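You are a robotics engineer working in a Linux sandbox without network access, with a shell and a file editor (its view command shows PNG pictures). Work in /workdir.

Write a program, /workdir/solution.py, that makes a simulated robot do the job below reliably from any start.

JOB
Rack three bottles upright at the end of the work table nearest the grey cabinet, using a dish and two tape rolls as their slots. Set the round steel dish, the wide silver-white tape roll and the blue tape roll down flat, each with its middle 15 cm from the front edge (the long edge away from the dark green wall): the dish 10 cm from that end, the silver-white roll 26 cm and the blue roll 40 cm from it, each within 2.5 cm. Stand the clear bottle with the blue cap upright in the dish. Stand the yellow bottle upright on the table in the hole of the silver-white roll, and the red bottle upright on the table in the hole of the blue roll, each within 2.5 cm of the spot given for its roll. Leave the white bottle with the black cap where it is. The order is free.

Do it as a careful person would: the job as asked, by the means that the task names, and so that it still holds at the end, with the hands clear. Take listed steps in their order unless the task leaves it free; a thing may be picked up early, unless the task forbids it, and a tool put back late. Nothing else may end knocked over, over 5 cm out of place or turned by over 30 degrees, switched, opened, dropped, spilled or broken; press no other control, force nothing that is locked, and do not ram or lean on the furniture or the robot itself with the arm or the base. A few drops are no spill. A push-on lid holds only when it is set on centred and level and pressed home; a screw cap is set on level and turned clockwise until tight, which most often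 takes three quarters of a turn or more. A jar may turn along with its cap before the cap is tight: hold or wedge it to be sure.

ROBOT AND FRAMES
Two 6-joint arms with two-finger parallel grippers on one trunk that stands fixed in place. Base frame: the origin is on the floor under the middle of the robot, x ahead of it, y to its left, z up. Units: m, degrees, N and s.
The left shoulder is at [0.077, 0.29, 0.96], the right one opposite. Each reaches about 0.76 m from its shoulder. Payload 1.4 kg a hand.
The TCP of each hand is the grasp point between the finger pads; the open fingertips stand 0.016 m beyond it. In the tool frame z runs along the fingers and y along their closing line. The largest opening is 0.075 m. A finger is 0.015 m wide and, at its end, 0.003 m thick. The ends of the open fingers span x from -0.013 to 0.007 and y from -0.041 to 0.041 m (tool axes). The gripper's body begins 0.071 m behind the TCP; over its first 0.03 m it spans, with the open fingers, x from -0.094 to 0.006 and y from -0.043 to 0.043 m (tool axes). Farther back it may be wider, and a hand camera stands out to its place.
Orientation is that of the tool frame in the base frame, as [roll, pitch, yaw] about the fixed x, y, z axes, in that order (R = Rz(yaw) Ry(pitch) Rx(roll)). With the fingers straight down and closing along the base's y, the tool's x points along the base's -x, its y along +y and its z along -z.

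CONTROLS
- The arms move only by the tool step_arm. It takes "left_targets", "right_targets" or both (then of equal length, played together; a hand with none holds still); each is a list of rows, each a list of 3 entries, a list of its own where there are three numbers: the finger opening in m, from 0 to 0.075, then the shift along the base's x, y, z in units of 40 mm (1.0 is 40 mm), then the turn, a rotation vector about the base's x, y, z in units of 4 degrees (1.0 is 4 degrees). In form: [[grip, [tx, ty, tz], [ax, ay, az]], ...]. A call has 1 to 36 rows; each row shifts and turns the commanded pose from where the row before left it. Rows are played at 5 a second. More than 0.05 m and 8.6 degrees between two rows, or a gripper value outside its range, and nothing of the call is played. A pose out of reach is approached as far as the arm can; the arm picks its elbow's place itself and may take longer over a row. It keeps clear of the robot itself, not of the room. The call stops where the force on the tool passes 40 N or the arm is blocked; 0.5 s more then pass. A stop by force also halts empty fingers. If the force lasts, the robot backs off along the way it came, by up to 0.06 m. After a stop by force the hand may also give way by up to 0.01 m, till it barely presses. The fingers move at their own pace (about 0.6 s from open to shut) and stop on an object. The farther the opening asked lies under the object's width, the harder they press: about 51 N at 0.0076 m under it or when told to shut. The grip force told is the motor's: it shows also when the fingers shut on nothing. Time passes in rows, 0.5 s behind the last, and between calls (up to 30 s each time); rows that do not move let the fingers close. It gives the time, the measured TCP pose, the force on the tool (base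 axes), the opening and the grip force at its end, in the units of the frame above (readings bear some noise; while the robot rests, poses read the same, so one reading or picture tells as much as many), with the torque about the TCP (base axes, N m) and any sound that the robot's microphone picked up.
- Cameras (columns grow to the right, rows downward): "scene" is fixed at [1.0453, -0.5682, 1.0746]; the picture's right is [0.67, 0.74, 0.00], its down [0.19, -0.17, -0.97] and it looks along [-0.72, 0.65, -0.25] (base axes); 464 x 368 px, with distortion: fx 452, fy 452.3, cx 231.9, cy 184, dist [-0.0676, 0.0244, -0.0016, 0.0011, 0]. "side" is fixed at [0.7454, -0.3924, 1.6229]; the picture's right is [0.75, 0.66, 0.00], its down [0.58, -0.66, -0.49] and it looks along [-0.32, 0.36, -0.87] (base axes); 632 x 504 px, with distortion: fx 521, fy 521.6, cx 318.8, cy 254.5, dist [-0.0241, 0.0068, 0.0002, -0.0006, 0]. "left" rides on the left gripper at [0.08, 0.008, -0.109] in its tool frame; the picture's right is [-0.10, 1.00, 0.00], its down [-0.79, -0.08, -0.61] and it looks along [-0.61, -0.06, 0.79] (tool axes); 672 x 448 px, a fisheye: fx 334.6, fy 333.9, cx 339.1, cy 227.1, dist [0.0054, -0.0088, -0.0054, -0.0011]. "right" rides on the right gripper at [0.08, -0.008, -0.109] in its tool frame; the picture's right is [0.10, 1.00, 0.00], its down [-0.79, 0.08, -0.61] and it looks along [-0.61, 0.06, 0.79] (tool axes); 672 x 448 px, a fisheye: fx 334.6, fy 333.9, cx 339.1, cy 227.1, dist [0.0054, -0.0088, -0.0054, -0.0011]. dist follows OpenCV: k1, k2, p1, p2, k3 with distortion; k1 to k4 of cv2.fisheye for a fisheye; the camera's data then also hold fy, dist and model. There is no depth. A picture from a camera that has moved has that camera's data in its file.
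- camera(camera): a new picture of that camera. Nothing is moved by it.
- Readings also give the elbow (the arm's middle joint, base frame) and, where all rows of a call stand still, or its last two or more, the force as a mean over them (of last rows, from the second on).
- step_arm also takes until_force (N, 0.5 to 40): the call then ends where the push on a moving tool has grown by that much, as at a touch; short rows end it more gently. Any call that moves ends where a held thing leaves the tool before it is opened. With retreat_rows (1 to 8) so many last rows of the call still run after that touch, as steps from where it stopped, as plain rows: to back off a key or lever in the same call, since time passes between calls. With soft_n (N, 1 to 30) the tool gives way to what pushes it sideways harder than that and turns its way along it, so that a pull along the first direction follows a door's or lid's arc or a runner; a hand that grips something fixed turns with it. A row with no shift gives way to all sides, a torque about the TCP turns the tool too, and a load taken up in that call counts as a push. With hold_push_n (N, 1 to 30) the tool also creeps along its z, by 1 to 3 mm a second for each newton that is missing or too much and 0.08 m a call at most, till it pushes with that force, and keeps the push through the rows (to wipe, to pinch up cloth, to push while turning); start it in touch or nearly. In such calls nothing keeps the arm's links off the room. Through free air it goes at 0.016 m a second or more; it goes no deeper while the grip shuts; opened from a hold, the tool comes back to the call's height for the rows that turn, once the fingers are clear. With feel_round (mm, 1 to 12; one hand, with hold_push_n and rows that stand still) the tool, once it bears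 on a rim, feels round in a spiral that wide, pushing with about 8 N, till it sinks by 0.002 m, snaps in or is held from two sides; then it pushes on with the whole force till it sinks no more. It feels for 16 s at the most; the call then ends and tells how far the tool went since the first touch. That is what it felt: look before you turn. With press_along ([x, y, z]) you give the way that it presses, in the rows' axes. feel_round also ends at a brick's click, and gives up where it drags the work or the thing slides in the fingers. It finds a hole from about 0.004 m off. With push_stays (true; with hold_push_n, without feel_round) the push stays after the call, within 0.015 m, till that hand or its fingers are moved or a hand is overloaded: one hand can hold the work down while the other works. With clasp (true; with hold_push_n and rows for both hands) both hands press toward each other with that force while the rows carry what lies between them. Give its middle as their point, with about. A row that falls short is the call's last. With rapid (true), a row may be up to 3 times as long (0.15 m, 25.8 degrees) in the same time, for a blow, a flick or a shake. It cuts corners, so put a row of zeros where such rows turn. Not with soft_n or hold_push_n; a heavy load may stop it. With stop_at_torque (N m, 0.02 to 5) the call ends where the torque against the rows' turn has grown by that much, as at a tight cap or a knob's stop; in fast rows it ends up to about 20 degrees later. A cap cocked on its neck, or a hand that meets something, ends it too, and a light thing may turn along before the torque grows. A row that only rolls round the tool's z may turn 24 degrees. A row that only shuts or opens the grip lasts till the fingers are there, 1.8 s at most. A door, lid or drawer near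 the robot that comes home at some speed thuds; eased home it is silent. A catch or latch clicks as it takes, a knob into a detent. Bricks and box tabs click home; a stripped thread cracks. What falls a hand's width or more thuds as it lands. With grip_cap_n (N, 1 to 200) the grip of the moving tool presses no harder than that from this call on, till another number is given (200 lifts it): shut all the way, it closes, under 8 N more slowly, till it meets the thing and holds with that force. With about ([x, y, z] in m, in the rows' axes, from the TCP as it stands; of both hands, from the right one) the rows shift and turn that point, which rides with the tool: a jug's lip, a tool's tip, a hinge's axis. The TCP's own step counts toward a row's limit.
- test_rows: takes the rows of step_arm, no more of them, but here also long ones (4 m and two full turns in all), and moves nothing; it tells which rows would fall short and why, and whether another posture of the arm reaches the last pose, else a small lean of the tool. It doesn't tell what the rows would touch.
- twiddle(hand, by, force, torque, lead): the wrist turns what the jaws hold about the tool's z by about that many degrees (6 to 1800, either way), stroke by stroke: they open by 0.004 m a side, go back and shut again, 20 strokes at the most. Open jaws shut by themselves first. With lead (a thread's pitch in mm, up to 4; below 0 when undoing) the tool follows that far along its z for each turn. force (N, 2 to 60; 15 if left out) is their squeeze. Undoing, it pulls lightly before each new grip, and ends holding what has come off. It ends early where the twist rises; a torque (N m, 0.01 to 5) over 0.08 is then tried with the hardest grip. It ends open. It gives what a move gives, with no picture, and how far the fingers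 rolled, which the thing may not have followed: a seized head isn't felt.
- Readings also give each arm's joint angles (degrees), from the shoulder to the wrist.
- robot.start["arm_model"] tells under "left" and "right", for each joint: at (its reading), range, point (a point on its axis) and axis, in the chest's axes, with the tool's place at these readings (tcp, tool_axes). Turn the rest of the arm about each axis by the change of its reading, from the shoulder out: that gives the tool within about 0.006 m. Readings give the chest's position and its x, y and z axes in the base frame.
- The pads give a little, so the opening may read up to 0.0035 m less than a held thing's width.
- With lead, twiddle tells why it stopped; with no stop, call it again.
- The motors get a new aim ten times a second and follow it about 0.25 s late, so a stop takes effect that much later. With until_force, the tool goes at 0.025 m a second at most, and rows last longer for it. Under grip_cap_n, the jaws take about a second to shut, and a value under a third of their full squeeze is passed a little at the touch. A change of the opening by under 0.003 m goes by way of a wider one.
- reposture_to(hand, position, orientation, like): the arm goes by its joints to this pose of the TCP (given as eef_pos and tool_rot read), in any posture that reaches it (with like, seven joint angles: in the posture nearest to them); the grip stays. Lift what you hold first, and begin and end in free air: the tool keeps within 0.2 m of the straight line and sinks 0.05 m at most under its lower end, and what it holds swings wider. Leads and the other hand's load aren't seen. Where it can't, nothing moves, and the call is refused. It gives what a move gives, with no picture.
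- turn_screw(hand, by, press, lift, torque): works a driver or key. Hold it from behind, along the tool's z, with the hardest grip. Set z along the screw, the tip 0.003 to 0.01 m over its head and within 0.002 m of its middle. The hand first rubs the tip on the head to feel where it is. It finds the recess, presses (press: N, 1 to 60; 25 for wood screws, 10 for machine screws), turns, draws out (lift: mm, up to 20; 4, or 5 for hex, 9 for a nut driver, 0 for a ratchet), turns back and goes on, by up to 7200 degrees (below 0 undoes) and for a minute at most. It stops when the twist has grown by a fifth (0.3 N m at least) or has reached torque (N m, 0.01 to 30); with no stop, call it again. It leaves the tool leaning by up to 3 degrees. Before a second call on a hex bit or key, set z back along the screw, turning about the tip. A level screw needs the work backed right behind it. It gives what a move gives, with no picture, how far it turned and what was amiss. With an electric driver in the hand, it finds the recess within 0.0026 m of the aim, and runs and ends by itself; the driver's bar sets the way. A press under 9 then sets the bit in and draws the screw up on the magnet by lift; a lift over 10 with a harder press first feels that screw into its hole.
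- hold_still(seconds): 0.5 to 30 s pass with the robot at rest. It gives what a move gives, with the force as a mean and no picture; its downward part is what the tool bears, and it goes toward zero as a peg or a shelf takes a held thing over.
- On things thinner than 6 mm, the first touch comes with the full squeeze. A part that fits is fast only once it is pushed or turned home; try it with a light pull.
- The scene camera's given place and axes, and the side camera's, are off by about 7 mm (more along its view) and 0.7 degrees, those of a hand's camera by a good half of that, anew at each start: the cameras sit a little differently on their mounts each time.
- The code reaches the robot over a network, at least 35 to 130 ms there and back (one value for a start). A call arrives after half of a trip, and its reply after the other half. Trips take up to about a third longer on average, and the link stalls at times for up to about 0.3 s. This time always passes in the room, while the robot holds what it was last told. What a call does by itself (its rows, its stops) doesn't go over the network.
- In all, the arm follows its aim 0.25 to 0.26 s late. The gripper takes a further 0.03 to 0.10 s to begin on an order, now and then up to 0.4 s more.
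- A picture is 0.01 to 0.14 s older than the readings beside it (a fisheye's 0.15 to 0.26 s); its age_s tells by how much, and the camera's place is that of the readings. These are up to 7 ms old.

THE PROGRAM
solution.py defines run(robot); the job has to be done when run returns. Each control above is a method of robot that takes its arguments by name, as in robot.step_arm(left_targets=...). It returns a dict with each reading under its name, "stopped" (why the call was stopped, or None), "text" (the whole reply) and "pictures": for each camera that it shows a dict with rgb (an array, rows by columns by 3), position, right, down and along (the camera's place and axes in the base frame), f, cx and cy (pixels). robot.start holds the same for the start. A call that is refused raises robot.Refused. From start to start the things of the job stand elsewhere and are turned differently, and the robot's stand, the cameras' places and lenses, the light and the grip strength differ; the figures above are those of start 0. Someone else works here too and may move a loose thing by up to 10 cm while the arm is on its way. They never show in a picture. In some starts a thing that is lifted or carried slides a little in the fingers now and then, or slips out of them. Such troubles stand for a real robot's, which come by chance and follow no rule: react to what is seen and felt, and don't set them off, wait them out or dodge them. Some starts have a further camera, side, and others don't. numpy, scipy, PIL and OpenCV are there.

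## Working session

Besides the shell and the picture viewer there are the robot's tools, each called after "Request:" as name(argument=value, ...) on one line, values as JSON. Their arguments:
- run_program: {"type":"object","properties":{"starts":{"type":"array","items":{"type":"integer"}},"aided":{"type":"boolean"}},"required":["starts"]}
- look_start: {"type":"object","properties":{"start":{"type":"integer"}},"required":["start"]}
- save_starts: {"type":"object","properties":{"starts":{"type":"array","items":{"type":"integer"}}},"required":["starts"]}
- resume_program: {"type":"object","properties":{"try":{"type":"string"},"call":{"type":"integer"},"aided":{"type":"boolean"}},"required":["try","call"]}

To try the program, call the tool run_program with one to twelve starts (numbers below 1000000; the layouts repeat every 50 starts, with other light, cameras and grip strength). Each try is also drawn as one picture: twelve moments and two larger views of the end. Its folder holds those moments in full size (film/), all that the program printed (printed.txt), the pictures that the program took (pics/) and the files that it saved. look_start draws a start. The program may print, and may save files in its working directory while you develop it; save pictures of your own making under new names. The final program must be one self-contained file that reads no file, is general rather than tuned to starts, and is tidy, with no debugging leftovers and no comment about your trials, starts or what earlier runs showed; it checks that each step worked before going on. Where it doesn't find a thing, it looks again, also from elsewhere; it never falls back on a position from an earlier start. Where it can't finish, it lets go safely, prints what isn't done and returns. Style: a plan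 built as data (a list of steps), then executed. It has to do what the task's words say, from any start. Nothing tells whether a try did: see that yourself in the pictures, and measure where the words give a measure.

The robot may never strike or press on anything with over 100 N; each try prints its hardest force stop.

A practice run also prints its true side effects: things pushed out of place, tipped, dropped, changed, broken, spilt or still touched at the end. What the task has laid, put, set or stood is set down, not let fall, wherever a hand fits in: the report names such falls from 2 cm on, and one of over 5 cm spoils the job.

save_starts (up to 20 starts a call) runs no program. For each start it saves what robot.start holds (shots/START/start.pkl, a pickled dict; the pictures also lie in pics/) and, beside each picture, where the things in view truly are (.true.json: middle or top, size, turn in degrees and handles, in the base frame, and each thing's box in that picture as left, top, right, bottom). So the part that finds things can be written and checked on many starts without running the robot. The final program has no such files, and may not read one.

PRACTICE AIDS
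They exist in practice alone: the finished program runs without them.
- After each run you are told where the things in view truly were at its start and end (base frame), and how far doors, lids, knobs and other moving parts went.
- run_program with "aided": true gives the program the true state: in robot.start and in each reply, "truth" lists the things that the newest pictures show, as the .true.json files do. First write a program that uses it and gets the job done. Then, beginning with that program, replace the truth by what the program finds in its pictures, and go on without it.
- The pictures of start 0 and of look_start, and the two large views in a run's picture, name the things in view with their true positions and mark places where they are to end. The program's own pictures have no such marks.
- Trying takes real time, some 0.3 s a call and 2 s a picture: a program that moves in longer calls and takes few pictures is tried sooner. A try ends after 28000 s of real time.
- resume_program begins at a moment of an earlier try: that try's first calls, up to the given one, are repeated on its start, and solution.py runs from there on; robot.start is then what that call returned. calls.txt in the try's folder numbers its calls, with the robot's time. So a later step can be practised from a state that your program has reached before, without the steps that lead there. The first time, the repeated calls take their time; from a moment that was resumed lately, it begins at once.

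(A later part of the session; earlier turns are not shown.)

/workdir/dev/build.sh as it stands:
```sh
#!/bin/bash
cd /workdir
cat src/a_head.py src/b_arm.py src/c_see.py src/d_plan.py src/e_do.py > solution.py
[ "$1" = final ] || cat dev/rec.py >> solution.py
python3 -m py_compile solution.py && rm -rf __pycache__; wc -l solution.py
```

```bash
cd /workdir; cat src/d_plan.py
```

```text
# ---------------------------------------------------------------- grasps

# A hold, in the thing's frame: distance from its axis, height of the grasp point, height at which the
# tapering pads are centred, lean of the wall, opening before, width held, cost, and pitches of the tool.
Hold = namedtuple("Hold", "radius height level lean opening width cost pitches")
Grasp = namedtuple("Grasp", "tool opening width cost")

FROM_ABOVE = (0, 10, 20, 30, 40)
FROM_THE_SIDE = (-90, -70, -55, 55, 70, 85, 100, 115)    # for a bottle that has fallen over
SMALL_BOTTLE_HOLDS = [Hold(0, 0.086, 0.086, 0, WIDE_OPEN, 0.044, 0, FROM_ABOVE),
                      Hold(0, 0.128, 0.123, 0, 0.054, 0.024, 0.3, FROM_ABOVE),
                      Hold(0, 0.080, 0.080, 0, 0.068, 0.044, 1, FROM_THE_SIDE),
                      Hold(0, 0.122, 0.122, 0, 0.050, 0.024, 1.4, FROM_THE_SIDE)]
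HOLDS = {
    "dish": [Hold(0.0715, 0.037, 0.041, 22, 0.036, 0.003, 0, FROM_ABOVE)],
    "silver roll": [Hold(0.046, 0.037, 0.048, 0, 0.055, 0.022, 0, FROM_ABOVE)],
    "blue roll": [Hold(0.046, 0.022, 0.025, 0, 0.052, 0.020, 0, FROM_ABOVE)],
    "clear bottle": [Hold(0, 0.165, 0.163, 0, 0.066, 0.030, 0, FROM_ABOVE),
                     Hold(0, 0.096, 0.096, 0, WIDE_OPEN, 0.064, 1, FROM_THE_SIDE),
                     Hold(0, 0.162, 0.162, 0, 0.058, 0.030, 1.8, FROM_THE_SIDE)],
    "yellow bottle": SMALL_BOTTLE_HOLDS,
    "red bottle": SMALL_BOTTLE_HOLDS,
}
SPINS = frame(turn(np.arange(0, 360, 15)[:, None] * DEG * Z), np.zeros(3))
LIFT = 0.05
LEAST_CLEARANCE = 0.006


def grasps_of(hold):
    for pitch, side in itertools.product(hold.pitches, (1, -1) if hold.radius else (1,)):
        pad_middle = np.copysign(0.0065, pitch) + (hold.level - hold.height) * np.tan((17.5 - pitch) * DEG)
        axes = turn(-side * hold.lean * DEG * X) @ turn(-pitch * DEG * Y) @ FINGERS_DOWN
        yield Grasp(frame(axes, (-pad_middle, side * hold.radius, hold.height)), hold.opening, hold.width,
                    hold.cost + min(0.3 * ((pitch - 10) / 30) ** 2, 0.8))


GRASPS = {name: [grasp for hold in holds for grasp in grasps_of(hold)] for name, holds in HOLDS.items()}


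def strain(arm, tools):
    """Cost of the postures that reach tool poses and lift from them; infinite out of reach."""
    joints, slack = arm.solve(tools), arm.slack(np.array([tools, shift(LIFT * Z) @ tools]))
    cramp = 0.2 * ramp(slack.min(0), 8 * DEG, 0) + 2 * (slack[1] < 0)
    twist = 0.04 * joints[..., 5] ** 2 + 0.3 * (joints[..., 4] - 90 * DEG) ** 2
    misread = ramp(arm.misreading(tools), 0.028, 0.042)
    return np.where((slack[0] > 0) & (misread < 1), cramp + twist + 2 * misread, np.inf)


def clearance(tools, balls, layout):
    """The least distance between balls that ride on the tool and the things of a layout."""
    least = np.ones(tools.shape[:-2])
    for name, pose in layout.items():
        distances = SHAPES[name].distance(carry(inv(pose) @ tools, balls[..., :3])) - balls[..., 3]
        least = np.minimum(least, distances.min(-1))
    return least


def altitude(tools, balls):
    """The least height over the table of balls that ride on the tool."""
    return (carry(tools, balls[..., :3])[..., 2] - balls[..., 3]).min(-1) - TABLE_HEIGHT


def tightness(room):
    return np.where(room > LEAST_CLEARANCE, 1.5 * ramp(room, 0.03, 0) ** 2, np.inf)


def straying(tools, balls, table):
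    """Cost of coming near the robot's trunk, or low over the back of the table, where tools lie."""
    points, radii = carry(tools, balls[..., :3]), balls[..., 3]
    across, _, height = np.moveaxis(local(table, points), -1, 0)
    from_tools, from_trunk = np.maximum(0.28 - across, height - 0.04) - radii, points[..., 0] - 0.14 - radii
    return ramp(from_tools.min(-1), 0.015, -0.03) + 3 * ramp(from_trunk.min(-1), 0.015, -0.12)


def fouling(tools, balls, pose):
    """Infinite where the hand would meet the table, or have one finger under the thing at this pose."""
    askew = abs(tools[..., 2, 1] - (inv(pose) @ tools)[..., 2, 1]) > 0.3
    return np.where(askew | (altitude(tools, balls) < 0.002), np.inf, 0)


# ---------------------------------------------------------------- the plan

# A spot: distances from the table's front edge and from its end, and the room that a toppled thing takes besides.
Spot = namedtuple("Spot", "from_front from_end sprawl", defaults=[0])
Step = namedtuple("Step", "thing hand grasp spot")

GOALS = {name: Spot(FROM_FRONT, FROM_END[SLOT_OF.get(name, name)]) for name in JOB}


def spare_spots(name, lying):
    sprawls = (0, SHAPES[name].height / 2) if lying and name in SLOT_OF else (0,)
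    return [Spot(from_front, cm / 100, sprawl)
            for sprawl in sprawls for from_front in (0.09, 0.13, 0.17, 0.2) for cm in range(26, 80, 4)]


def separation(a, b):
    return np.hypot(a.from_front - b.from_front, a.from_end - b.from_end)


def spot_of(scene, name):
    pose, shape = scene.place(name), SHAPES[name]
    across, off_end, _ = local(scene.pose["table"], (pose @ shift(shape.middle))[:3, 3])
    return Spot(across, -off_end, 0 if upright(pose) or scene.holder[name] else shape.height / 2)


def spots_of(scene):
    return {name: spot_of(scene, name) for name in scene.layout() if "table" in scene.pose}


def slot_at(name, spot):
    """The slot that a thing goes into at this spot, if any."""
    return SLOT_OF.get(name) if spot == GOALS[name] else None


def pose_at(scene, name, spot):
    """How a thing is put at a spot: upright, or lying along the front edge."""
    slot, shape = slot_at(name, spot), SHAPES[name]
    pose = scene.pose["table"] @ shift((spot.from_front, -spot.from_end, SHAPES[slot].floor if slot else 0))
    return pose @ frame(turn(-90 * DEG * X), shape.radius * Z) @ shift(-shape.middle) if spot.sprawl else pose


def leeway(name):
    """How far from its spot a thing may be left; in the dish, any place on its floor will do."""
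    return 0.034 if SLOT_OF.get(name) == "dish" else 0.017


def unfinished(spots):
    """The things of the job that are not yet where they belong."""
    def home(name):
        return name in spots and not spots[name].sprawl and separation(spots[name], GOALS[name]) < leeway(name)

    return [name for name in JOB if not (home(name) and home(SLOT_OF.get(name, name)))]


def vacant(name, spot, spots):
    """Whether a thing fits at a spot among the others."""
    slot, own = slot_at(name, spot), SHAPES[name].radius + spot.sprawl
    return slot not in unfinished(spots) and all(
        separation(spot, at) > own + SHAPES[other].radius + at.sprawl + LEAST_CLEARANCE
        for other, at in spots.items() if other not in (name, slot))


def hindrance(name, spot, spots):
    """Cost of the things that stand in the way when one is carried straight to a spot."""
    line = np.linspace(spots[name][:2], spot[:2], 20)
    return sum(4 * SHAPES[other].height
               * ramp(norm(line - at[:2], axis=1).min() - SHAPES[name].radius - SHAPES[other].radius, 0.04, -0.08)
               for other, at in spots.items() if other not in (name, slot_at(name, spot)))


def make_plan(scene, failures):
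    """The cheapest list of steps that finishes the job, or as much of it as can be done.

    Grasps like those of the steps in failures cost more, so that another way gets tried.
    """
    present = spots_of(scene)

    def pose(name, spot):
        return scene.pose[name] if spot == present[name] else pose_at(scene, name, spot)

    @cache
    def hands_at(name, spot):
        return (np.array([pose(name, spot) @ SPINS @ grasp.tool for grasp in GRASPS[name]]),
                np.array([[gripper_balls(grasp.opening)] for grasp in GRASPS[name]]))

    @cache
    def effort(hand, name, spot):
        tools, balls = hands_at(name, spot)
        like = sum(ramp(norm(tools - pose(name, spot) @ step.grasp.tool, axis=(-1, -2)), 0.8, 0)
                   for step in failures if (step.thing, step.hand) == (name, hand))
        return (strain(scene.arms[hand], tools) + straying(tools, balls, scene.pose["table"])
                + fouling(tools, balls, pose(name, spot)) + 0.1 * like ** 2)

    @cache
    def room(name, spot, other, at):
        return clearance(*hands_at(name, spot), {other: pose(other, at)})

    def handling(hand, name, spot, spots):
        """Cost of each grasp and spin for having the thing in the hand at this spot."""
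        costs = effort(hand, name, spot)
        if costs.min() < np.inf and len(spots) > 1:
            rooms = [room(name, spot, other, at) for other, at in spots.items() if other != name]
            costs = costs + tightness(np.min(rooms, 0))
        return costs

    def single(name, spot, spots):
        for hand in HANDS if vacant(name, spot, spots) else ():
            placing = handling(hand, name, spot, spots).min(1) + [grasp.cost for grasp in GRASPS[name]]
            costs = handling(hand, name, spots[name], spots) + placing[:, None]
            kind, spin = np.unravel_index(costs.argmin(), costs.shape)
            if costs.min() < np.inf:
                grasp = GRASPS[name][kind]
                step = Step(name, hand, grasp._replace(tool=SPINS[spin] @ grasp.tool), spot)
                yield 1 + costs.min() + hindrance(name, spot, spots), [step]

    def deliveries(name, spots):
        """Ways to the goal: in one go, or else by a spare spot where either hand takes it up anew."""
        ways = list(single(name, GOALS[name], spots))
        if vacant(name, GOALS[name], spots) and all(cost > 2.5 for cost, _ in ways):
            ways += [(cost + more, first + second) for spot in spare_spots(name, spots[name].sprawl)
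                     for cost, first in single(name, spot, spots)
                     for more, second in single(name, GOALS[name], {**spots, name: spot})]
        return ways

    def asides(name, spots):
        rack = {slot: GOALS[slot] for slot in FROM_END}
        return [way for spot in spare_spots(name, False) if vacant(name, spot, rack)
                for way in single(name, spot, spots)]

    def burdened(name, spots):
        """Whether another thing stands in it or leans on it."""
        own = pose(name, spots[name])
        return upright(own) and any(
            apart(pose(other, at) @ shift(SHAPES[other].shell), own).min() < SHAPES[name].radius - 0.008
            for other, at in spots.items() if other != name)

    @cache
    def finish(layout, detours):
        spots = dict(layout)
        movable = [name for name in JOB if name in scene.known() and not burdened(name, spots)]
        choices = [deliveries(name, spots) for name in unfinished(spots) if name in movable]
        if detours and set(unfinished(spots)) & set(scene.known()) and not any(choices):
            choices, detours = [asides(name, spots) for name in movable], detours - 1
        plans = [(20 * len(unfinished(spots)), [])]
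        for cost, steps in (min(ways, key=lambda way: way[0]) for ways in choices if ways):
            more, rest = finish(tuple({**spots, steps[-1].thing: steps[-1].spot}.items()), detours)
            plans.append((cost + more, steps + rest))
        return min(plans, key=lambda plan: plan[0])

    return finish(tuple(present.items()), 2)[1]


def setting_down(scene, hand, spot, opening):
    """Cost of each spin for setting down at a spot what the hand holds, just as it holds it."""
    arm, name, balls = scene.arms[hand], scene.load(hand), gripper_balls(opening)
    pose = pose_at(scene, name, spot)
    tools = pose @ SPINS @ inv(scene.pose[name])
    beyond_reach = 3 - arm.slack(tools) + 20 * norm(arm.reach(tools) - tools, axis=(1, 2))
    return (np.minimum(strain(arm, tools), beyond_reach) + straying(tools, balls, scene.pose["table"])
            + np.minimum(fouling(tools, balls, pose), 20) + tightness(clearance(tools, balls, scene.layout())))


def refuge(scene, hand):
    """The handiest free spot for what the hand holds."""
    name, spots = scene.load(hand), spots_of(scene)
    below = spot_of(scene, name)
    choices = [GOALS[name], *spare_spots(name, True)]
    choices += [below] * bool(0.025 < below.from_front < 0.3 - SHAPES[name].radius)

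    def trouble(spot):
        handling = setting_down(scene, hand, spot, scene.arms[hand].gap + 0.03).min()
        return not vacant(name, spot, spots), handling + 10 * separation(spot, below) + 50 * spot.sprawl

    return min(choices, key=trouble)
```

```bash
cd /workdir; cat src/e_do.py; cat dev/rec.py; cat dev/fake.py; cat dev/sum.py
```

```text
# ---------------------------------------------------------------- ways through the air

CRUISE = TABLE_HEIGHT + 0.24
CLIMBS = np.array([0, 0.012, 0.025, 0.04, 0.06, 0.08, 0.1, 0.125, 0.15, 0.175, 0.2, 0.23])
BERTH = 0.03    # room to keep from all things on the way


def lookout(x, y, heading):
    return frame(turn(heading * DEG * Z) @ turn(-12 * DEG * Y) @ FINGERS_DOWN, (x, y, CRUISE + 0.02))


PARKED = {"left": lookout(0.24, 0.51, 45), "right": lookout(0.24, -0.51, -45)}
LOOKOUTS = [("left", lookout(0.31, 0.27, 0)), ("right", lookout(0.31, -0.18, 0)), ("left", lookout(0.33, 0.06, -10)),
            ("right", lookout(0.42, -0.3, 35)), ("left", lookout(0.44, 0.25, -55)), ("right", lookout(0.44, -0.05, 60))]


def lookout_before(tool):
    """A lookout from which the hand sees where it is going."""
    heading = np.arctan2(-tool[0, 1], tool[1, 1])
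    return lookout(tool[0, 3] - 0.05 * np.cos(heading), tool[1, 3] - 0.05 * np.sin(heading), heading / DEG)


def straight(start, goal, count=8):
    part = np.linspace(0, 1, count)[:, None]
    return frame(turn(part * turn_between(start, goal)) @ start[:3, :3],
                 start[:3, 3] + part * (goal[:3, 3] - start[:3, 3]))


def arches(arm, start, goal, lowest):
    """Many rows of tool poses that go up, across and down to a goal, of various heights and bulges."""
    spin = np.diff(arm.solve(arm.reach(np.array([start, goal]))), axis=0)[0] @ arm.axes[:, 2] * Z
    rest = turn_between(start, turn(-spin) @ goal[:3, :3])
    part = np.r_[np.zeros(5), np.linspace(0, 1, 25), np.ones(5)][:, None]
    rise = np.r_[np.arange(5) / 5, np.ones(25), np.arange(5)[::-1] / 5][:, None]
    line = start[:3, 3] + part * (goal[:3, 3] - start[:3, 3])
    sideways = np.cross(Z, line[-1] - line[0])
    bulges = [0 * line] + [size * sideways * np.sin(np.pi * skewed)
                           for size in (-0.4, -0.28, -0.18, -0.09, 0.09, 0.18, 0.28, 0.4)
                           for skewed in (part, part ** 2, (1 - part) ** 2)]
    levels = max(lowest, line[:, 2].min()) + CLIMBS
    return frame(turn(part * spin) @ turn(part * rest) @ start[:3, :3],
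                 [line + bulge + rise * np.maximum(level - line[:, 2:], 0) * Z
                  for level in levels[(levels < CRUISE + 0.17) | (CLIMBS == 0)] for bulge in bulges])


def route(scene, hand, goal, lowest):
    """Tool poses that lead to a goal: within reach, well clear of all things, short and low."""
    arm, start, load = scene.arms[hand], scene.tool(hand), scene.load(hand)
    ways = arches(arm, start, goal, lowest)
    tools, balls = arm.reach(ways), gripper_balls(max(arm.gap, arm.grip))
    slack = arm.slack(tools)
    costs = (norm(np.diff(ways[..., :3, 3], axis=1), axis=-1).sum(-1)
             + 10 * ramp(slack.min(-1), -9 * DEG, -15 * DEG) + 0.3 * ramp(slack, 4 * DEG, -8 * DEG).mean(-1)
             + norm(tools - ways, axis=(-1, -2)).max(-1) * (0.5 if load else 0.1))
    if load:
        shell = carry(scene.pose[load], SHAPES[load].shell)
        balls = np.vstack([balls, np.c_[shell, np.full(len(shell), 0.003)]])
        across, _, height = np.moveaxis(local(scene.pose["table"], (tools @ scene.pose[load])[..., :3, 3]), -1, 0)
        costs += 3 * height.mean(-1) + 5 * ramp(across, 0.07, -0.02).mean(-1)
    if "table" in scene.pose:
        costs += straying(tools, balls, scene.pose["table"]).max(-1)
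    room = np.minimum(clearance(tools, balls, scene.layout()), altitude(tools, balls) + 0.01)
    wanted = np.minimum(room[:, :1] + 0.4 * apart(ways, start), room[:, -1:] + 0.4 * apart(ways, goal))
    lack = np.maximum(np.minimum(wanted, BERTH) - room, 0)
    best = (costs + 30 * lack.mean(-1) + 30 * lack.max(-1) + 20 * ramp(room[:, 5:-5].min(-1), 0.012, -0.03)).argmin()
    if room[best, 5:-5].min() < min(0.003, room[best, 0]):
        raise Upset(f"the {hand} hand has no clear way")
    return tools[best]


# ---------------------------------------------------------------- doing

class Worker:
    """Moves the arms through the steps of a plan and checks what comes of each."""

    def __init__(self, robot):
        self.robot = robot
        self.arms = {hand: Arm(hand, robot.start) for hand in HANDS}
        self.scene = Scene(self.arms, robot.start["pictures"])
        self.bare_support = 0.0    # the upward force read by an empty hand that has come down in free air
        self.fixed_cameras = [camera for camera in robot.start["pictures"] if camera not in HANDS]
        for camera in (*self.fixed_cameras, *HANDS):
            self.scene.observe(camera, robot.start["pictures"][camera])

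    # -- moving

    def play(self, hand, rows, **options):
        """Play rows of (shift, turn) as far as the arm can follow them, then let it come to rest."""
        rows = [[self.arms[hand].grip, (step / 0.04).tolist(), (twist / (4 * DEG)).tolist()]
                for step, twist in [*rows, *np.zeros((3, 2, 3))]]
        for first in range(0, len(rows), 36):
            reply = self.robot.step_arm(**{hand + "_targets": rows[first:first + 36]}, **options)
            for arm in self.arms.values():
                arm.read(reply)
            if reply["stopped"] or any("out of reach" in key for key in reply):
                self.arms[hand].lag = np.zeros(6)
                break
        if reply["stopped"]:
            raise Upset(f"the {hand} arm {reply['stopped']}")

    def follow(self, hand, poses, pace, **options):
        """Go through true tool poses at pace (m a row), starting and ending gently."""
        arm = self.arms[hand]
        joints = np.vstack([arm.joints, arm.aim(arm.reach(poses[1:]))])
        tools = arm.tool(joints)
        lengths = np.maximum(norm(np.diff(tools[:, :3, 3], axis=0), axis=1),
                             0.3 * norm(turn_between(tools[:-1], tools[1:]), axis=1))
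        progress = np.r_[0, np.cumsum(lengths + 1e-9)]
        count = int(progress[-1] / pace) + 3
        speed = np.minimum(np.minimum(np.arange(count) + 1, count - np.arange(count)), 3)
        marks = np.r_[0, np.cumsum(speed)] / speed.sum() * progress[-1]
        aims = arm.lead(np.transpose([np.interp(marks, progress, joint) for joint in joints.T]))
        self.play(hand, zip(np.diff(aims[:, :3, 3], axis=0), turn_between(aims[:-1], aims[1:])), **options)

    def height_over(self, hand, pose):
        return self.scene.tool(hand)[2, 3] - pose[2, 3]

    def travel(self, hand, goal, lowest=TABLE_HEIGHT):
        for _ in range(3):
            self.follow(hand, route(self.scene, hand, goal, lowest), 0.02 if self.scene.load(hand) else 0.03)
            if max(apart(self.scene.tool(hand), goal), abs(self.height_over(hand, goal))) < 0.03:
                return
        raise Upset(f"the {hand} hand does not get where it is sent")

    def slide(self, hand, goal, **options):
        self.follow(hand, straight(self.scene.tool(hand), goal), 0.012, **options)

    def centre(self, hand, goal, tolerance):
        """Go level to above a pose, again and again while the soft joints lag behind."""
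        for _ in range(3):
            here = self.scene.tool(hand)
            if apart(here, goal) > tolerance or norm(turn_between(here, goal)) > 2.5 * DEG:
                self.slide(hand, shift(self.height_over(hand, goal) * Z) @ goal)
            if apart(self.scene.tool(hand), goal) < tolerance:
                return
        if apart(self.scene.tool(hand), goal) > tolerance + 0.006:
            raise Upset(f"the {hand} hand does not get over its mark")

    def sink(self, hand, goal, tolerance):
        for _ in range(3):
            if self.height_over(hand, goal) < tolerance:
                return
            self.slide(hand, goal, until_force=25)
            if self.arms[hand].support > 7:
                break
        if self.height_over(hand, goal) > tolerance + 0.005:
            raise Upset(f"the {hand} hand does not get down")

    def touch_down(self, hand, goal):
        """Lower a load by small steps until the table has taken its weight over."""
        self.sink(hand, goal, 0.004)
        for _ in range(6):
            if self.arms[hand].support > self.bare_support + 0.8:
                break
            self.slide(hand, shift(-0.003 * Z) @ self.scene.tool(hand))

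    def rise(self, hand, height):
        goal = shift(height * Z) @ self.scene.tool(hand)
        for _ in range(3):
            if self.height_over(hand, goal) < 0:
                self.slide(hand, shift(0.012 * Z) @ goal)

    def park(self, hand):
        if apart(self.scene.tool(hand), PARKED[hand]) > 0.05:
            self.travel(hand, PARKED[hand], CRUISE)

    def bring(self, hand, goal, opening):
        """Take an empty hand over the table, with the other one out of its way."""
        self.park(HANDS[hand == "left"])
        self.arms[hand].grip = opening
        self.travel(hand, goal, CRUISE)

    def set_grip(self, hand, opening):
        self.arms[hand].grip = opening
        self.play(hand, [])

    def let_go(self, hand, opening):
        """Open by degrees, so that neither finger drags the thing along."""
        name, gap = self.scene.load(hand), self.arms[hand].gap
        if name:
            self.scene.release(name)
        for width in (gap + 0.004, gap + 0.01, opening):
            self.set_grip(hand, min(width, WIDE_OPEN))

    # -- looking

    def look(self, *cameras):
        for camera in cameras:
            self.scene.observe(camera, self.robot.camera(camera=camera)["pictures"][camera])

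    def survey(self):
        """Look over the table, and from more and more places while something is not found."""
        for hand, pose in LOOKOUTS:
            self.bring(hand, pose, WIDE_OPEN)
            self.look(*self.fixed_cameras, hand)
            if self.scene.table_votes > 1 and not self.scene.missing:
                return
        if "table" not in self.scene.pose:
            raise Upset("the corner of the table is not to be seen")

    def expect(self, name, pose, tolerance):
        """The last picture has to show the thing at this pose."""
        seen = self.scene.place(name)
        turned = norm(seen[:3, 2] - pose[:3, 2]) > 12 * DEG
        if self.scene.sightings[name].match < Scene.DOUBTED or apart(seen, pose) > tolerance or turned:
            raise Upset(f"the {name} is not seen where it was expected")

    def expect_room(self, name, tool, opening):
        others = {other: pose for other, pose in self.scene.layout().items() if other != name}
        if clearance(tool, gripper_balls(opening), others) < LEAST_CLEARANCE / 2:
            raise Upset(f"there is no room for the hand beside the {name}")

    def holds(self, hand):
        return self.arms[hand].grip == 0 and self.arms[hand].gap > 0.001

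    def clear_of(self, name):
        """The height of the grasp point at which the fingers are clear over a thing."""
        return carry(self.scene.place(name), SHAPES[name].shell)[:, 2].max() + 0.04

    # -- one step

    def pick(self, name, hand, grasp):
        scene, arm, planned = self.scene, self.arms[hand], self.scene.place(name)

        def target(height=0.0):
            return shift(height * Z) @ scene.place(name) @ grasp.tool

        def look_again():
            self.look(hand)
            self.expect(name, planned, 0.02)
            self.expect_room(name, target(), grasp.opening)

        self.bring(hand, lookout_before(target()), grasp.opening)
        look_again()
        self.travel(hand, target(self.clear_of(name) - target()[2, 3]))
        look_again()
        self.centre(hand, target(), min(0.005, (grasp.opening - grasp.width) / 4))
        self.sink(hand, target(0.006), 0.012)
        look_again()
        self.sink(hand, target(), 0.002)
        self.bare_support = np.clip(arm.support, 1.2, 2.5)
        self.centre(hand, target(), 0.003)
        self.set_grip(hand, 0.0)
        width = arm.gap
        if not self.holds(hand) or abs(width - grasp.width) > 0.008:
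            self.let_go(hand, grasp.opening)
            raise Upset(f"the fingers did not get hold of the {name}")
        scene.take(name, hand)
        gripped = inv(scene.pose[name])
        self.rise(hand, 0.012)
        self.look("scene", hand)
        slid = self.height_over(hand, scene.place(name) @ gripped) > 0.0065 or arm.gap < width - 0.0008
        if slid or not self.holds(hand) or scene.sightings[name].match < Scene.GONE:
            raise Upset(f"the {name} does not sit well in the fingers")

    def place(self, name, hand, spot):
        scene, slot = self.scene, slot_at(name, spot)
        opening = min(self.arms[hand].gap + 0.034, WIDE_OPEN)
        spin = SPINS[setting_down(scene, hand, spot, opening).argmin()]

        def destination():
            return scene.standing(name, scene.pose[slot][:2, 3]) if slot else pose_at(scene, name, spot)

        def target(height=0.0):
            return shift(height * Z) @ destination() @ spin @ inv(scene.pose[name])

        def check():
            if not self.holds(hand):
                raise Upset(f"the {name} has slipped out")
            if slot in scene.missing or not vacant(name, spot, spots_of(scene)):
                raise Upset(f"the place for the {name} is not ready")
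            self.expect_room(name, target(), opening)

        check()
        self.travel(hand, target(0.03 + (SHAPES[slot].height - SHAPES[slot].floor if slot else 0)))
        self.look(hand)
        check()
        self.centre(hand, target(), 0.005)
        self.sink(hand, target(0.012), 0.012)
        self.look(hand)
        check()
        self.centre(hand, target(), 0.004)
        self.touch_down(hand, target())
        self.let_go(hand, opening)
        self.look(hand)
        self.rise(hand, self.clear_of(name) - scene.tool(hand)[2, 3])
        self.look(hand)
        self.expect(name, destination(), leeway(name))

    def do(self, step):
        missing = set(self.scene.missing)
        self.pick(step.thing, step.hand, step.grasp)
        self.place(step.thing, step.hand, step.spot)
        for name in self.scene.missing - missing:
            raise Upset(f"the {name} is no longer where it was")

    def clear_hands(self):
        """Set down what a hand still holds, and raise the hands from the table."""
        for hand in HANDS:
            name = self.scene.load(hand)
            if name and self.holds(hand):
                self.look(hand)
                self.place(name, hand, refuge(self.scene, hand))
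            elif name:
                self.scene.lose(name)
            self.rise(hand, CRUISE - 0.03 - self.scene.tool(hand)[2, 3])

    def give_up(self):
        """Lower what a hand holds until it rests on whatever is under it, let go and draw back."""
        for hand, arm in self.arms.items():
            for _ in range(30 if self.holds(hand) else 0):
                if arm.support < 5:
                    self.slide(hand, shift(-0.01 * Z) @ self.scene.tool(hand))
            self.let_go(hand, arm.gap + 0.02)
            self.rise(hand, CRUISE - self.scene.tool(hand)[2, 3])


ROUNDS = 16


def run(robot):
    worker, failures = Worker(robot), []
    for _ in range(ROUNDS):
        step = None
        try:
            worker.clear_hands()
            worker.survey()
            plan = make_plan(worker.scene, failures)
            if not plan:
                break
            for step in plan:
                worker.do(step)
        except (Upset, robot.Refused) as upset:
            print("Planning again:", upset)
            failures += [step] if step else []
    else:
        for ending in (worker.clear_hands, worker.give_up):
            with suppress(Upset, robot.Refused):
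                ending()
    spots = spots_of(worker.scene)
    left = unfinished({name: spots[name] for name in worker.scene.known() if name in spots})
    print("Not done: " + ", ".join(left) if left else "All three bottles are racked.")


# ---------------------------------------------------------------- practice recorder
import pickle as _pickle, time as _time, traceback as _tb, copy as _copy
_NAMES={'steel parts dish':'dish','duct tape':'silver roll','masking tape':'blue roll','distilled water bottle':'clear bottle','guitar polish bottle':'yellow bottle','string cleaner bottle':'red bottle','fret polish bottle':'white bottle'}
_LOG=[];_ST={'n':0,'truth':{},'fresh':set()}
np.set_printoptions(suppress=True,linewidth=250,precision=1)
import builtins as _b
_OUT=open('trace.txt','w')
def _p(*a): _b.print(*a,file=_OUT)
def print(*a): _b.print(_ST['n'],*a);_p('!!',*a)
def _truth(r):
    if 'truth' in r:
        _ST['fresh']=set()
        for t in r['truth']:
            n=_NAMES.get(t['name'],'table' if t['name']=='work table' else None)
            if n: _ST['truth'][n]=t;_ST['fresh'].add(n)
class _Robot:
    def __init__(s,r): s._r=r;s.start=r.start;s.Refused=r.Refused;_truth(r.start)
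    def __getattr__(s,k):
        def call(**a):
            _ST['n']+=1
            r=getattr(s._r,k)(**a);_truth(r)
            if k!='camera':
                h='left' if 'left_targets' in a else 'right'
                rows=a.get(h+'_targets',[])
                d=np.sum([x[1] for x in rows],0)*40 if rows else 0
                _p('  %3d t=%5.1f %s n=%2d d=%s p=%s g=%.1f/%.1f gf=%.0f F=%s %s%s'%(_ST['n'],r['clock'],h[0],len(rows),d,np.array(r[h+'_eef_pos'])*1e3,r[h+'_finger_gap']*1e3,rows[0][0]*1e3 if rows else -1,r[h+'_gripper_force'],np.array(r.get(h+'_mean force',r[h+'_ft_force'])),'STOP '+str(r['stopped']) if r['stopped'] else '',
                      ' '.join('['+x+': '+str(r[x])+']' for x in r if not x.startswith(('left_','right_','chest','left joints','right joints')) and x not in('stopped','text','clock','truth','pictures'))))
            return r
        return call
_observe=Scene.observe
def _obs(s,camera,picture,*a,**k):
    ok,png=cv2.imencode('.png',np.asarray(picture['rgb']),[cv2.IMWRITE_PNG_COMPRESSION,1])
    ev=dict(kind='observe',n=_ST['n'],camera=camera,args=(a,k),picture={**picture,'rgb':png},arms={h:(x.joints.copy(),x.gap) for h,x in s.arms.items()},truth=dict(_ST['truth']),fresh=set(_ST['fresh']))
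    _LOG.append(ev);t=_time.process_time()
    out=_observe(s,camera,picture,*a,**k)
    txt=[]
    T=_ST['truth']
    for n in SHAPES:
        if n in s.missing: txt.append(n[:3]+' MISSING');continue
        g=s.sightings[n]
        if g.share<0.05: continue
        e=''
        if n in T and 'table' in T and 'table' in s.pose:
            c=local(s.pose['table'],carry(s.place(n),np.array([[0,0,T[n]['size'][2]/2]]))[0]);tc=T['table']['centre']
            e=' e=%d,%d,%d'%tuple(np.rint((c-(np.array(T[n]['centre'])-[tc[0]-0.5,tc[1]+0.855,0.76]))*1e3))
            if s.holder[n] or T[n].get('tilt'): e+=' tilt %.0f/%s'%(np.degrees(np.arccos(min(1,s.place(n)[2,2]))),T[n].get('tilt'))
        elif s.holder[n]: e=' tilt %.0f z=%.0f'%(np.degrees(np.arccos(min(1,s.place(n)[2,2]))),(s.place(n)[2,3]-0.76)*1e3)
        txt.append('%s%s %.1f/%.2f%s'%(n[:3],'*' if s.holder[n] else '',g.share,g.match,e))
    _p('  %3d LOOK %s %.1fs'%(_ST['n'],camera,_time.process_time()-t),' | '.join(txt),'| tab %.2f'%s.sightings['table'].match)
    return out
Scene.observe=_obs
def _wrap(name):
    f=getattr(Scene,name)
    def g(s,*a):
        _LOG.append(dict(kind=name,n=_ST['n'],args=a,arms={h:(x.joints.copy(),x.gap) for h,x in s.arms.items()}));return f(s,*a)
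    setattr(Scene,name,g)
for _n in('take','release','lose'):
    if hasattr(Scene,_n): _wrap(_n)
_follow=Worker.follow
def _follow2(s,hand,poses,pace,**o):
    a=s.arms[hand];q0=a.joints.copy();l0=a.lag.copy();want=a.aim(a.reach(poses[-1:]))[0]
    if pace>0.015 and s.scene.load(hand) and _SAB: _SAB(s,hand,poses,pace)
    _follow(s,hand,poses,pace,**o)
    e=(a.tool(a.joints)-a.tool(want))[:3,3]*1e3
    _LOG.append(dict(kind='move',n=_ST['n'],hand=hand,q0=q0,l0=l0,l1=a.lag.copy(),want=want,q=a.joints.copy(),load=s.scene.load(hand),e=e,pace=pace,support=a.support))
    if pace>0.015: _p('        err',e,'top %.0f'%((poses[:,2,3].max()-poses[0,2,3])*1e3))
Worker.follow=_follow2
_SAB=None
_do=Worker.do
def _do2(s,st):
    R=st.grasp.tool[:3,:3]
    _p('STEP',st.thing,st.hand,st.spot[:2],'p%d y%d o%d'%(np.degrees(np.arcsin(-R[2,0])),np.degrees(np.arctan2(-R[0,1],R[1,1])),st.grasp.opening*1e3))
    return _do(s,st)
Worker.do=_do2
_run=run
def run(robot):
    start={k:v for k,v in robot.start.items() if k!='pictures'}
    start['pictures']={c:{k:v for k,v in p.items() if k!='rgb'} for c,p in robot.start['pictures'].items()}
    _LOG.append(dict(kind='start',start=start))
    try: _run(_Robot(robot))
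    except Exception: print(_tb.format_exc())
    finally: _pickle.dump(_LOG,open('log.pkl','wb'));_OUT.close()
import sys,time;sys.path.insert(0,'/workdir/dev')
from mont import *
exec(''.join(open('/workdir/src/'+f).read() for f in('a_head.py','b_arm.py','c_see.py','d_plan.py','e_do.py')))
exec(open('/workdir/dev/dbg.py').read())
np.set_printoptions(suppress=True,linewidth=250,precision=0)
class Fake:
    class Refused(Exception): pass
    def __init__(s,S,verbose):
        s.start=S;s.arms={h:Arm(h,S) for h in HANDS};s.T={h:a.tool(a.joints) for h,a in s.arms.items()};s.g={h:0.075 for h in HANDS};s.t=0;s.n=0;s.v=verbose;s.worst=9
    def step_arm(s,**a):
        s.n+=1
        for h in HANDS:
            zs=[];sl=[]
            for g,d,w in a.get(h+'_targets',[]):
                assert norm(d)*0.04<0.05 and norm(w)*4<8.6
                s.T[h]=frame(turn(np.array(w)*4*DEG)@s.T[h][:3,:3],s.T[h][:3,3]+np.array(d)*0.04);s.g[h]=g or W['w'];s.t+=0.2
                q=s.arms[h].solve(s.T[h]);sl.append(np.minimum(q-s.arms[h].low,s.arms[h].high-q).min());zs.append(s.T[h][2,3])
            if zs:
                s.worst=min(s.worst,min(sl))
                if s.v: print('  ',h,len(zs),s.T[h][:3,3]*1e3,'zmax %.0f slack %.0f'%(max(zs)*1e3-760,min(sl)/DEG),q/DEG)
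                l=W['sc'].load(h)
                if l: W['top'][l]=max(W['top'].get(l,0),max(zs)-0.76-W['h'])
        r={'stopped':None}
        for h in HANDS: r.update({h+'_eef_pos':s.T[h][:3,3],h+'_tool_rot':Rotation.from_matrix(s.T[h][:3,:3]).as_euler('xyz',degrees=True),h+'_finger_gap':s.g[h],h+'_ft_force':[0,0,4]})
        return r
    def camera(s,camera): return {'pictures':{camera:None}}
W={}
def obs(sc,c,p):
    W['sc']=sc
    if 'table' not in sc.pose:
        for n,p in th.items(): sc.lay(n,shift(p),0.01)
        sc.put('table',shift([*tb,0.76]),np.eye(6))
    sc.sightings={n:Sighting(1,1) for n in SHAPES}
Scene.observe=obs
do=Worker.do
def do2(s,st):
    W['w']=st.grasp.width;W['h']=st.grasp.tool[2,3]
    if len(starts)<3: print(st.thing,st.hand,st.spot)
    do(s,st)
Worker.do=do2
starts=eval(sys.argv[1])
for s in starts:
    S,T=load(s);th,tb=truthmap(T);t=time.time();f=Fake(S,len(starts)<3);W['top']={}
    run(f);print(s,'cpu %.1f'%(time.time()-t),'calls',f.n,'t %.0f'%f.t,'worst slack %.1f'%(f.worst/DEG),{k[:3]:round(v*1e3) for k,v in W['top'].items()})
import sys,glob,pickle,numpy as np,re
for d in sorted(glob.glob('/workdir/runs/%s_*'%sys.argv[1]),key=lambda d:int(d.split('start')[1])):
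    L=pickle.load(open(d+'/log.pkl','rb'));O=[e for e in L if e['kind']=='observe'];T=O[-1]['truth'];out=[]
    if T:
        c=T['table']['centre']
        for n,v in (('dish',.1),('clear bottle',.1),('silver roll',.26),('yellow bottle',.26),('blue roll',.4),('red bottle',.4)):
            p=T[n]['centre'];out.append('%s %d%s'%(n[:3],np.hypot(p[0]-c[0]+.35,p[1]-c[1]-.855+v)*1e3,'/t%d'%T[n]['tilt'] if T[n].get('tilt',0)>2 else ''))
    tr=open(d+'/trace.txt').read()
    print(d.split('/')[-1],'calls',O[-1]['n'],' '.join(out),'short',tr.count('out of reach'),'miss',len(re.findall('MISSING',tr)),'Fmax %.0f'%max(e['support'] for e in L if e['kind']=='move'),[l[3:].replace('Planning again: ','')[:70] for l in tr.split('\n') if l.startswith('!!') and 'racked' not in l])
```

```bash
cd /workdir; export OMP_NUM_THREADS=1 OPENBLAS_NUM_THREADS=1; sed -i "s/        sc.put('table',shift(\[\*tb,0.76\]),np.eye(6))/        sc.put('table',shift([*tb,0.76]),np.eye(6));sc.table_votes=2/" dev/fake.py; (python3 dev/fake.py "range(0,8)" > /tmp/f1.txt 2>&1 &) ; python3 dev/fake.py "range(8,16)" 2>&1 | tail -20; sleep 5; cat /tmp/f1.txt; dev/build.sh
```

```text
All three bottles are racked.
8 cpu 9.7 calls 96 t 175 worst slack -0.8 {'dis': 58, 'cle': 70, 'sil': 110, 'yel': 94, 'blu': 55, 'red': 60}
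All three bottles are racked.
9 cpu 10.8 calls 121 t 210 worst slack 0.4 {'dis': 65, 'cle': 66, 'sil': 111, 'yel': 92, 'blu': 70, 'red': 72}
All three bottles are racked.
10 cpu 9.8 calls 114 t 205 worst slack 2.2 {'dis': 75, 'cle': 73, 'sil': 111, 'yel': 92, 'blu': 53, 'red': 70}
All three bottles are racked.
11 cpu 12.1 calls 123 t 224 worst slack 1.5 {'dis': 77, 'cle': 72, 'sil': 115, 'yel': 95, 'blu': 52, 'red': 58}
All three bottles are racked.
12 cpu 10.5 calls 110 t 199 worst slack 1.1 {'dis': 75, 'cle': 71, 'sil': 89, 'yel': 95, 'blu': 53, 'red': 72}
All three bottles are racked.
13 cpu 10.1 calls 115 t 204 worst slack 1.3 {'dis': 75, 'cle': 68, 'sil': 70, 'yel': 95, 'blu': 40, 'red': 56}
All three bottles are racked.
14 cpu 9.8 calls 104 t 188 worst slack 1.7 {'dis': 74, 'cle': 70, 'sil': 85, 'yel': 95, 'blu': 90, 'red': 73}
All three bottles are racked.
15 cpu 9.9 calls 114 t 205 worst slack 0.4 {'dis': 95, 'cle': 72, 'sil': 131, 'yel': 92, 'blu': 53, 'red': 57}
All three bottles are racked.
0 cpu 12.3 calls 122 t 224 worst slack -0.4 {'dis': 111, 'cle': 68, 'sil': 90, 'yel': 93, 'blu': 77, 'red': 70}
All three bottles are racked.
1 cpu 10.5 calls 105 t 193 worst slack 0.4 {'dis': 60, 'cle': 74, 'sil': 110, 'yel': 89, 'blu': 33, 'red': 61}
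All three bottles are racked.
2 cpu 10.0 calls 112 t 198 worst slack 2.0 {'dis': 69, 'cle': 71, 'sil': 113, 'yel': 92, 'blu': 70, 'red': 70}
All three bottles are racked.
3 cpu 10.5 calls 110 t 196 worst slack 1.3 {'dis': 76, 'cle': 65, 'sil': 90, 'yel': 93, 'blu': 35, 'red': 55}
All three bottles are racked.
4 cpu 10.6 calls 103 t 188 worst slack 0.4 {'dis': 48, 'cle': 67, 'sil': 112, 'yel': 93, 'blu': 70, 'red': 56}
All three bottles are racked.
5 cpu 10.2 calls 112 t 201 worst slack 0.4 {'dis': 96, 'cle': 75, 'sil': 111, 'yel': 89, 'blu': 70, 'red': 56}
All three bottles are racked.
6 cpu 9.3 calls 110 t 195 worst slack 0.4 {'dis': 75, 'cle': 70, 'sil': 128, 'yel': 92, 'blu': 70, 'red': 70}
All three bottles are racked.
7 cpu 9.4 calls 109 t 193 worst slack 1.1 {'dis': 76, 'cle': 65, 'sil': 131, 'yel': 90, 'blu': 109, 'red': 72}
1669 solution.py
```

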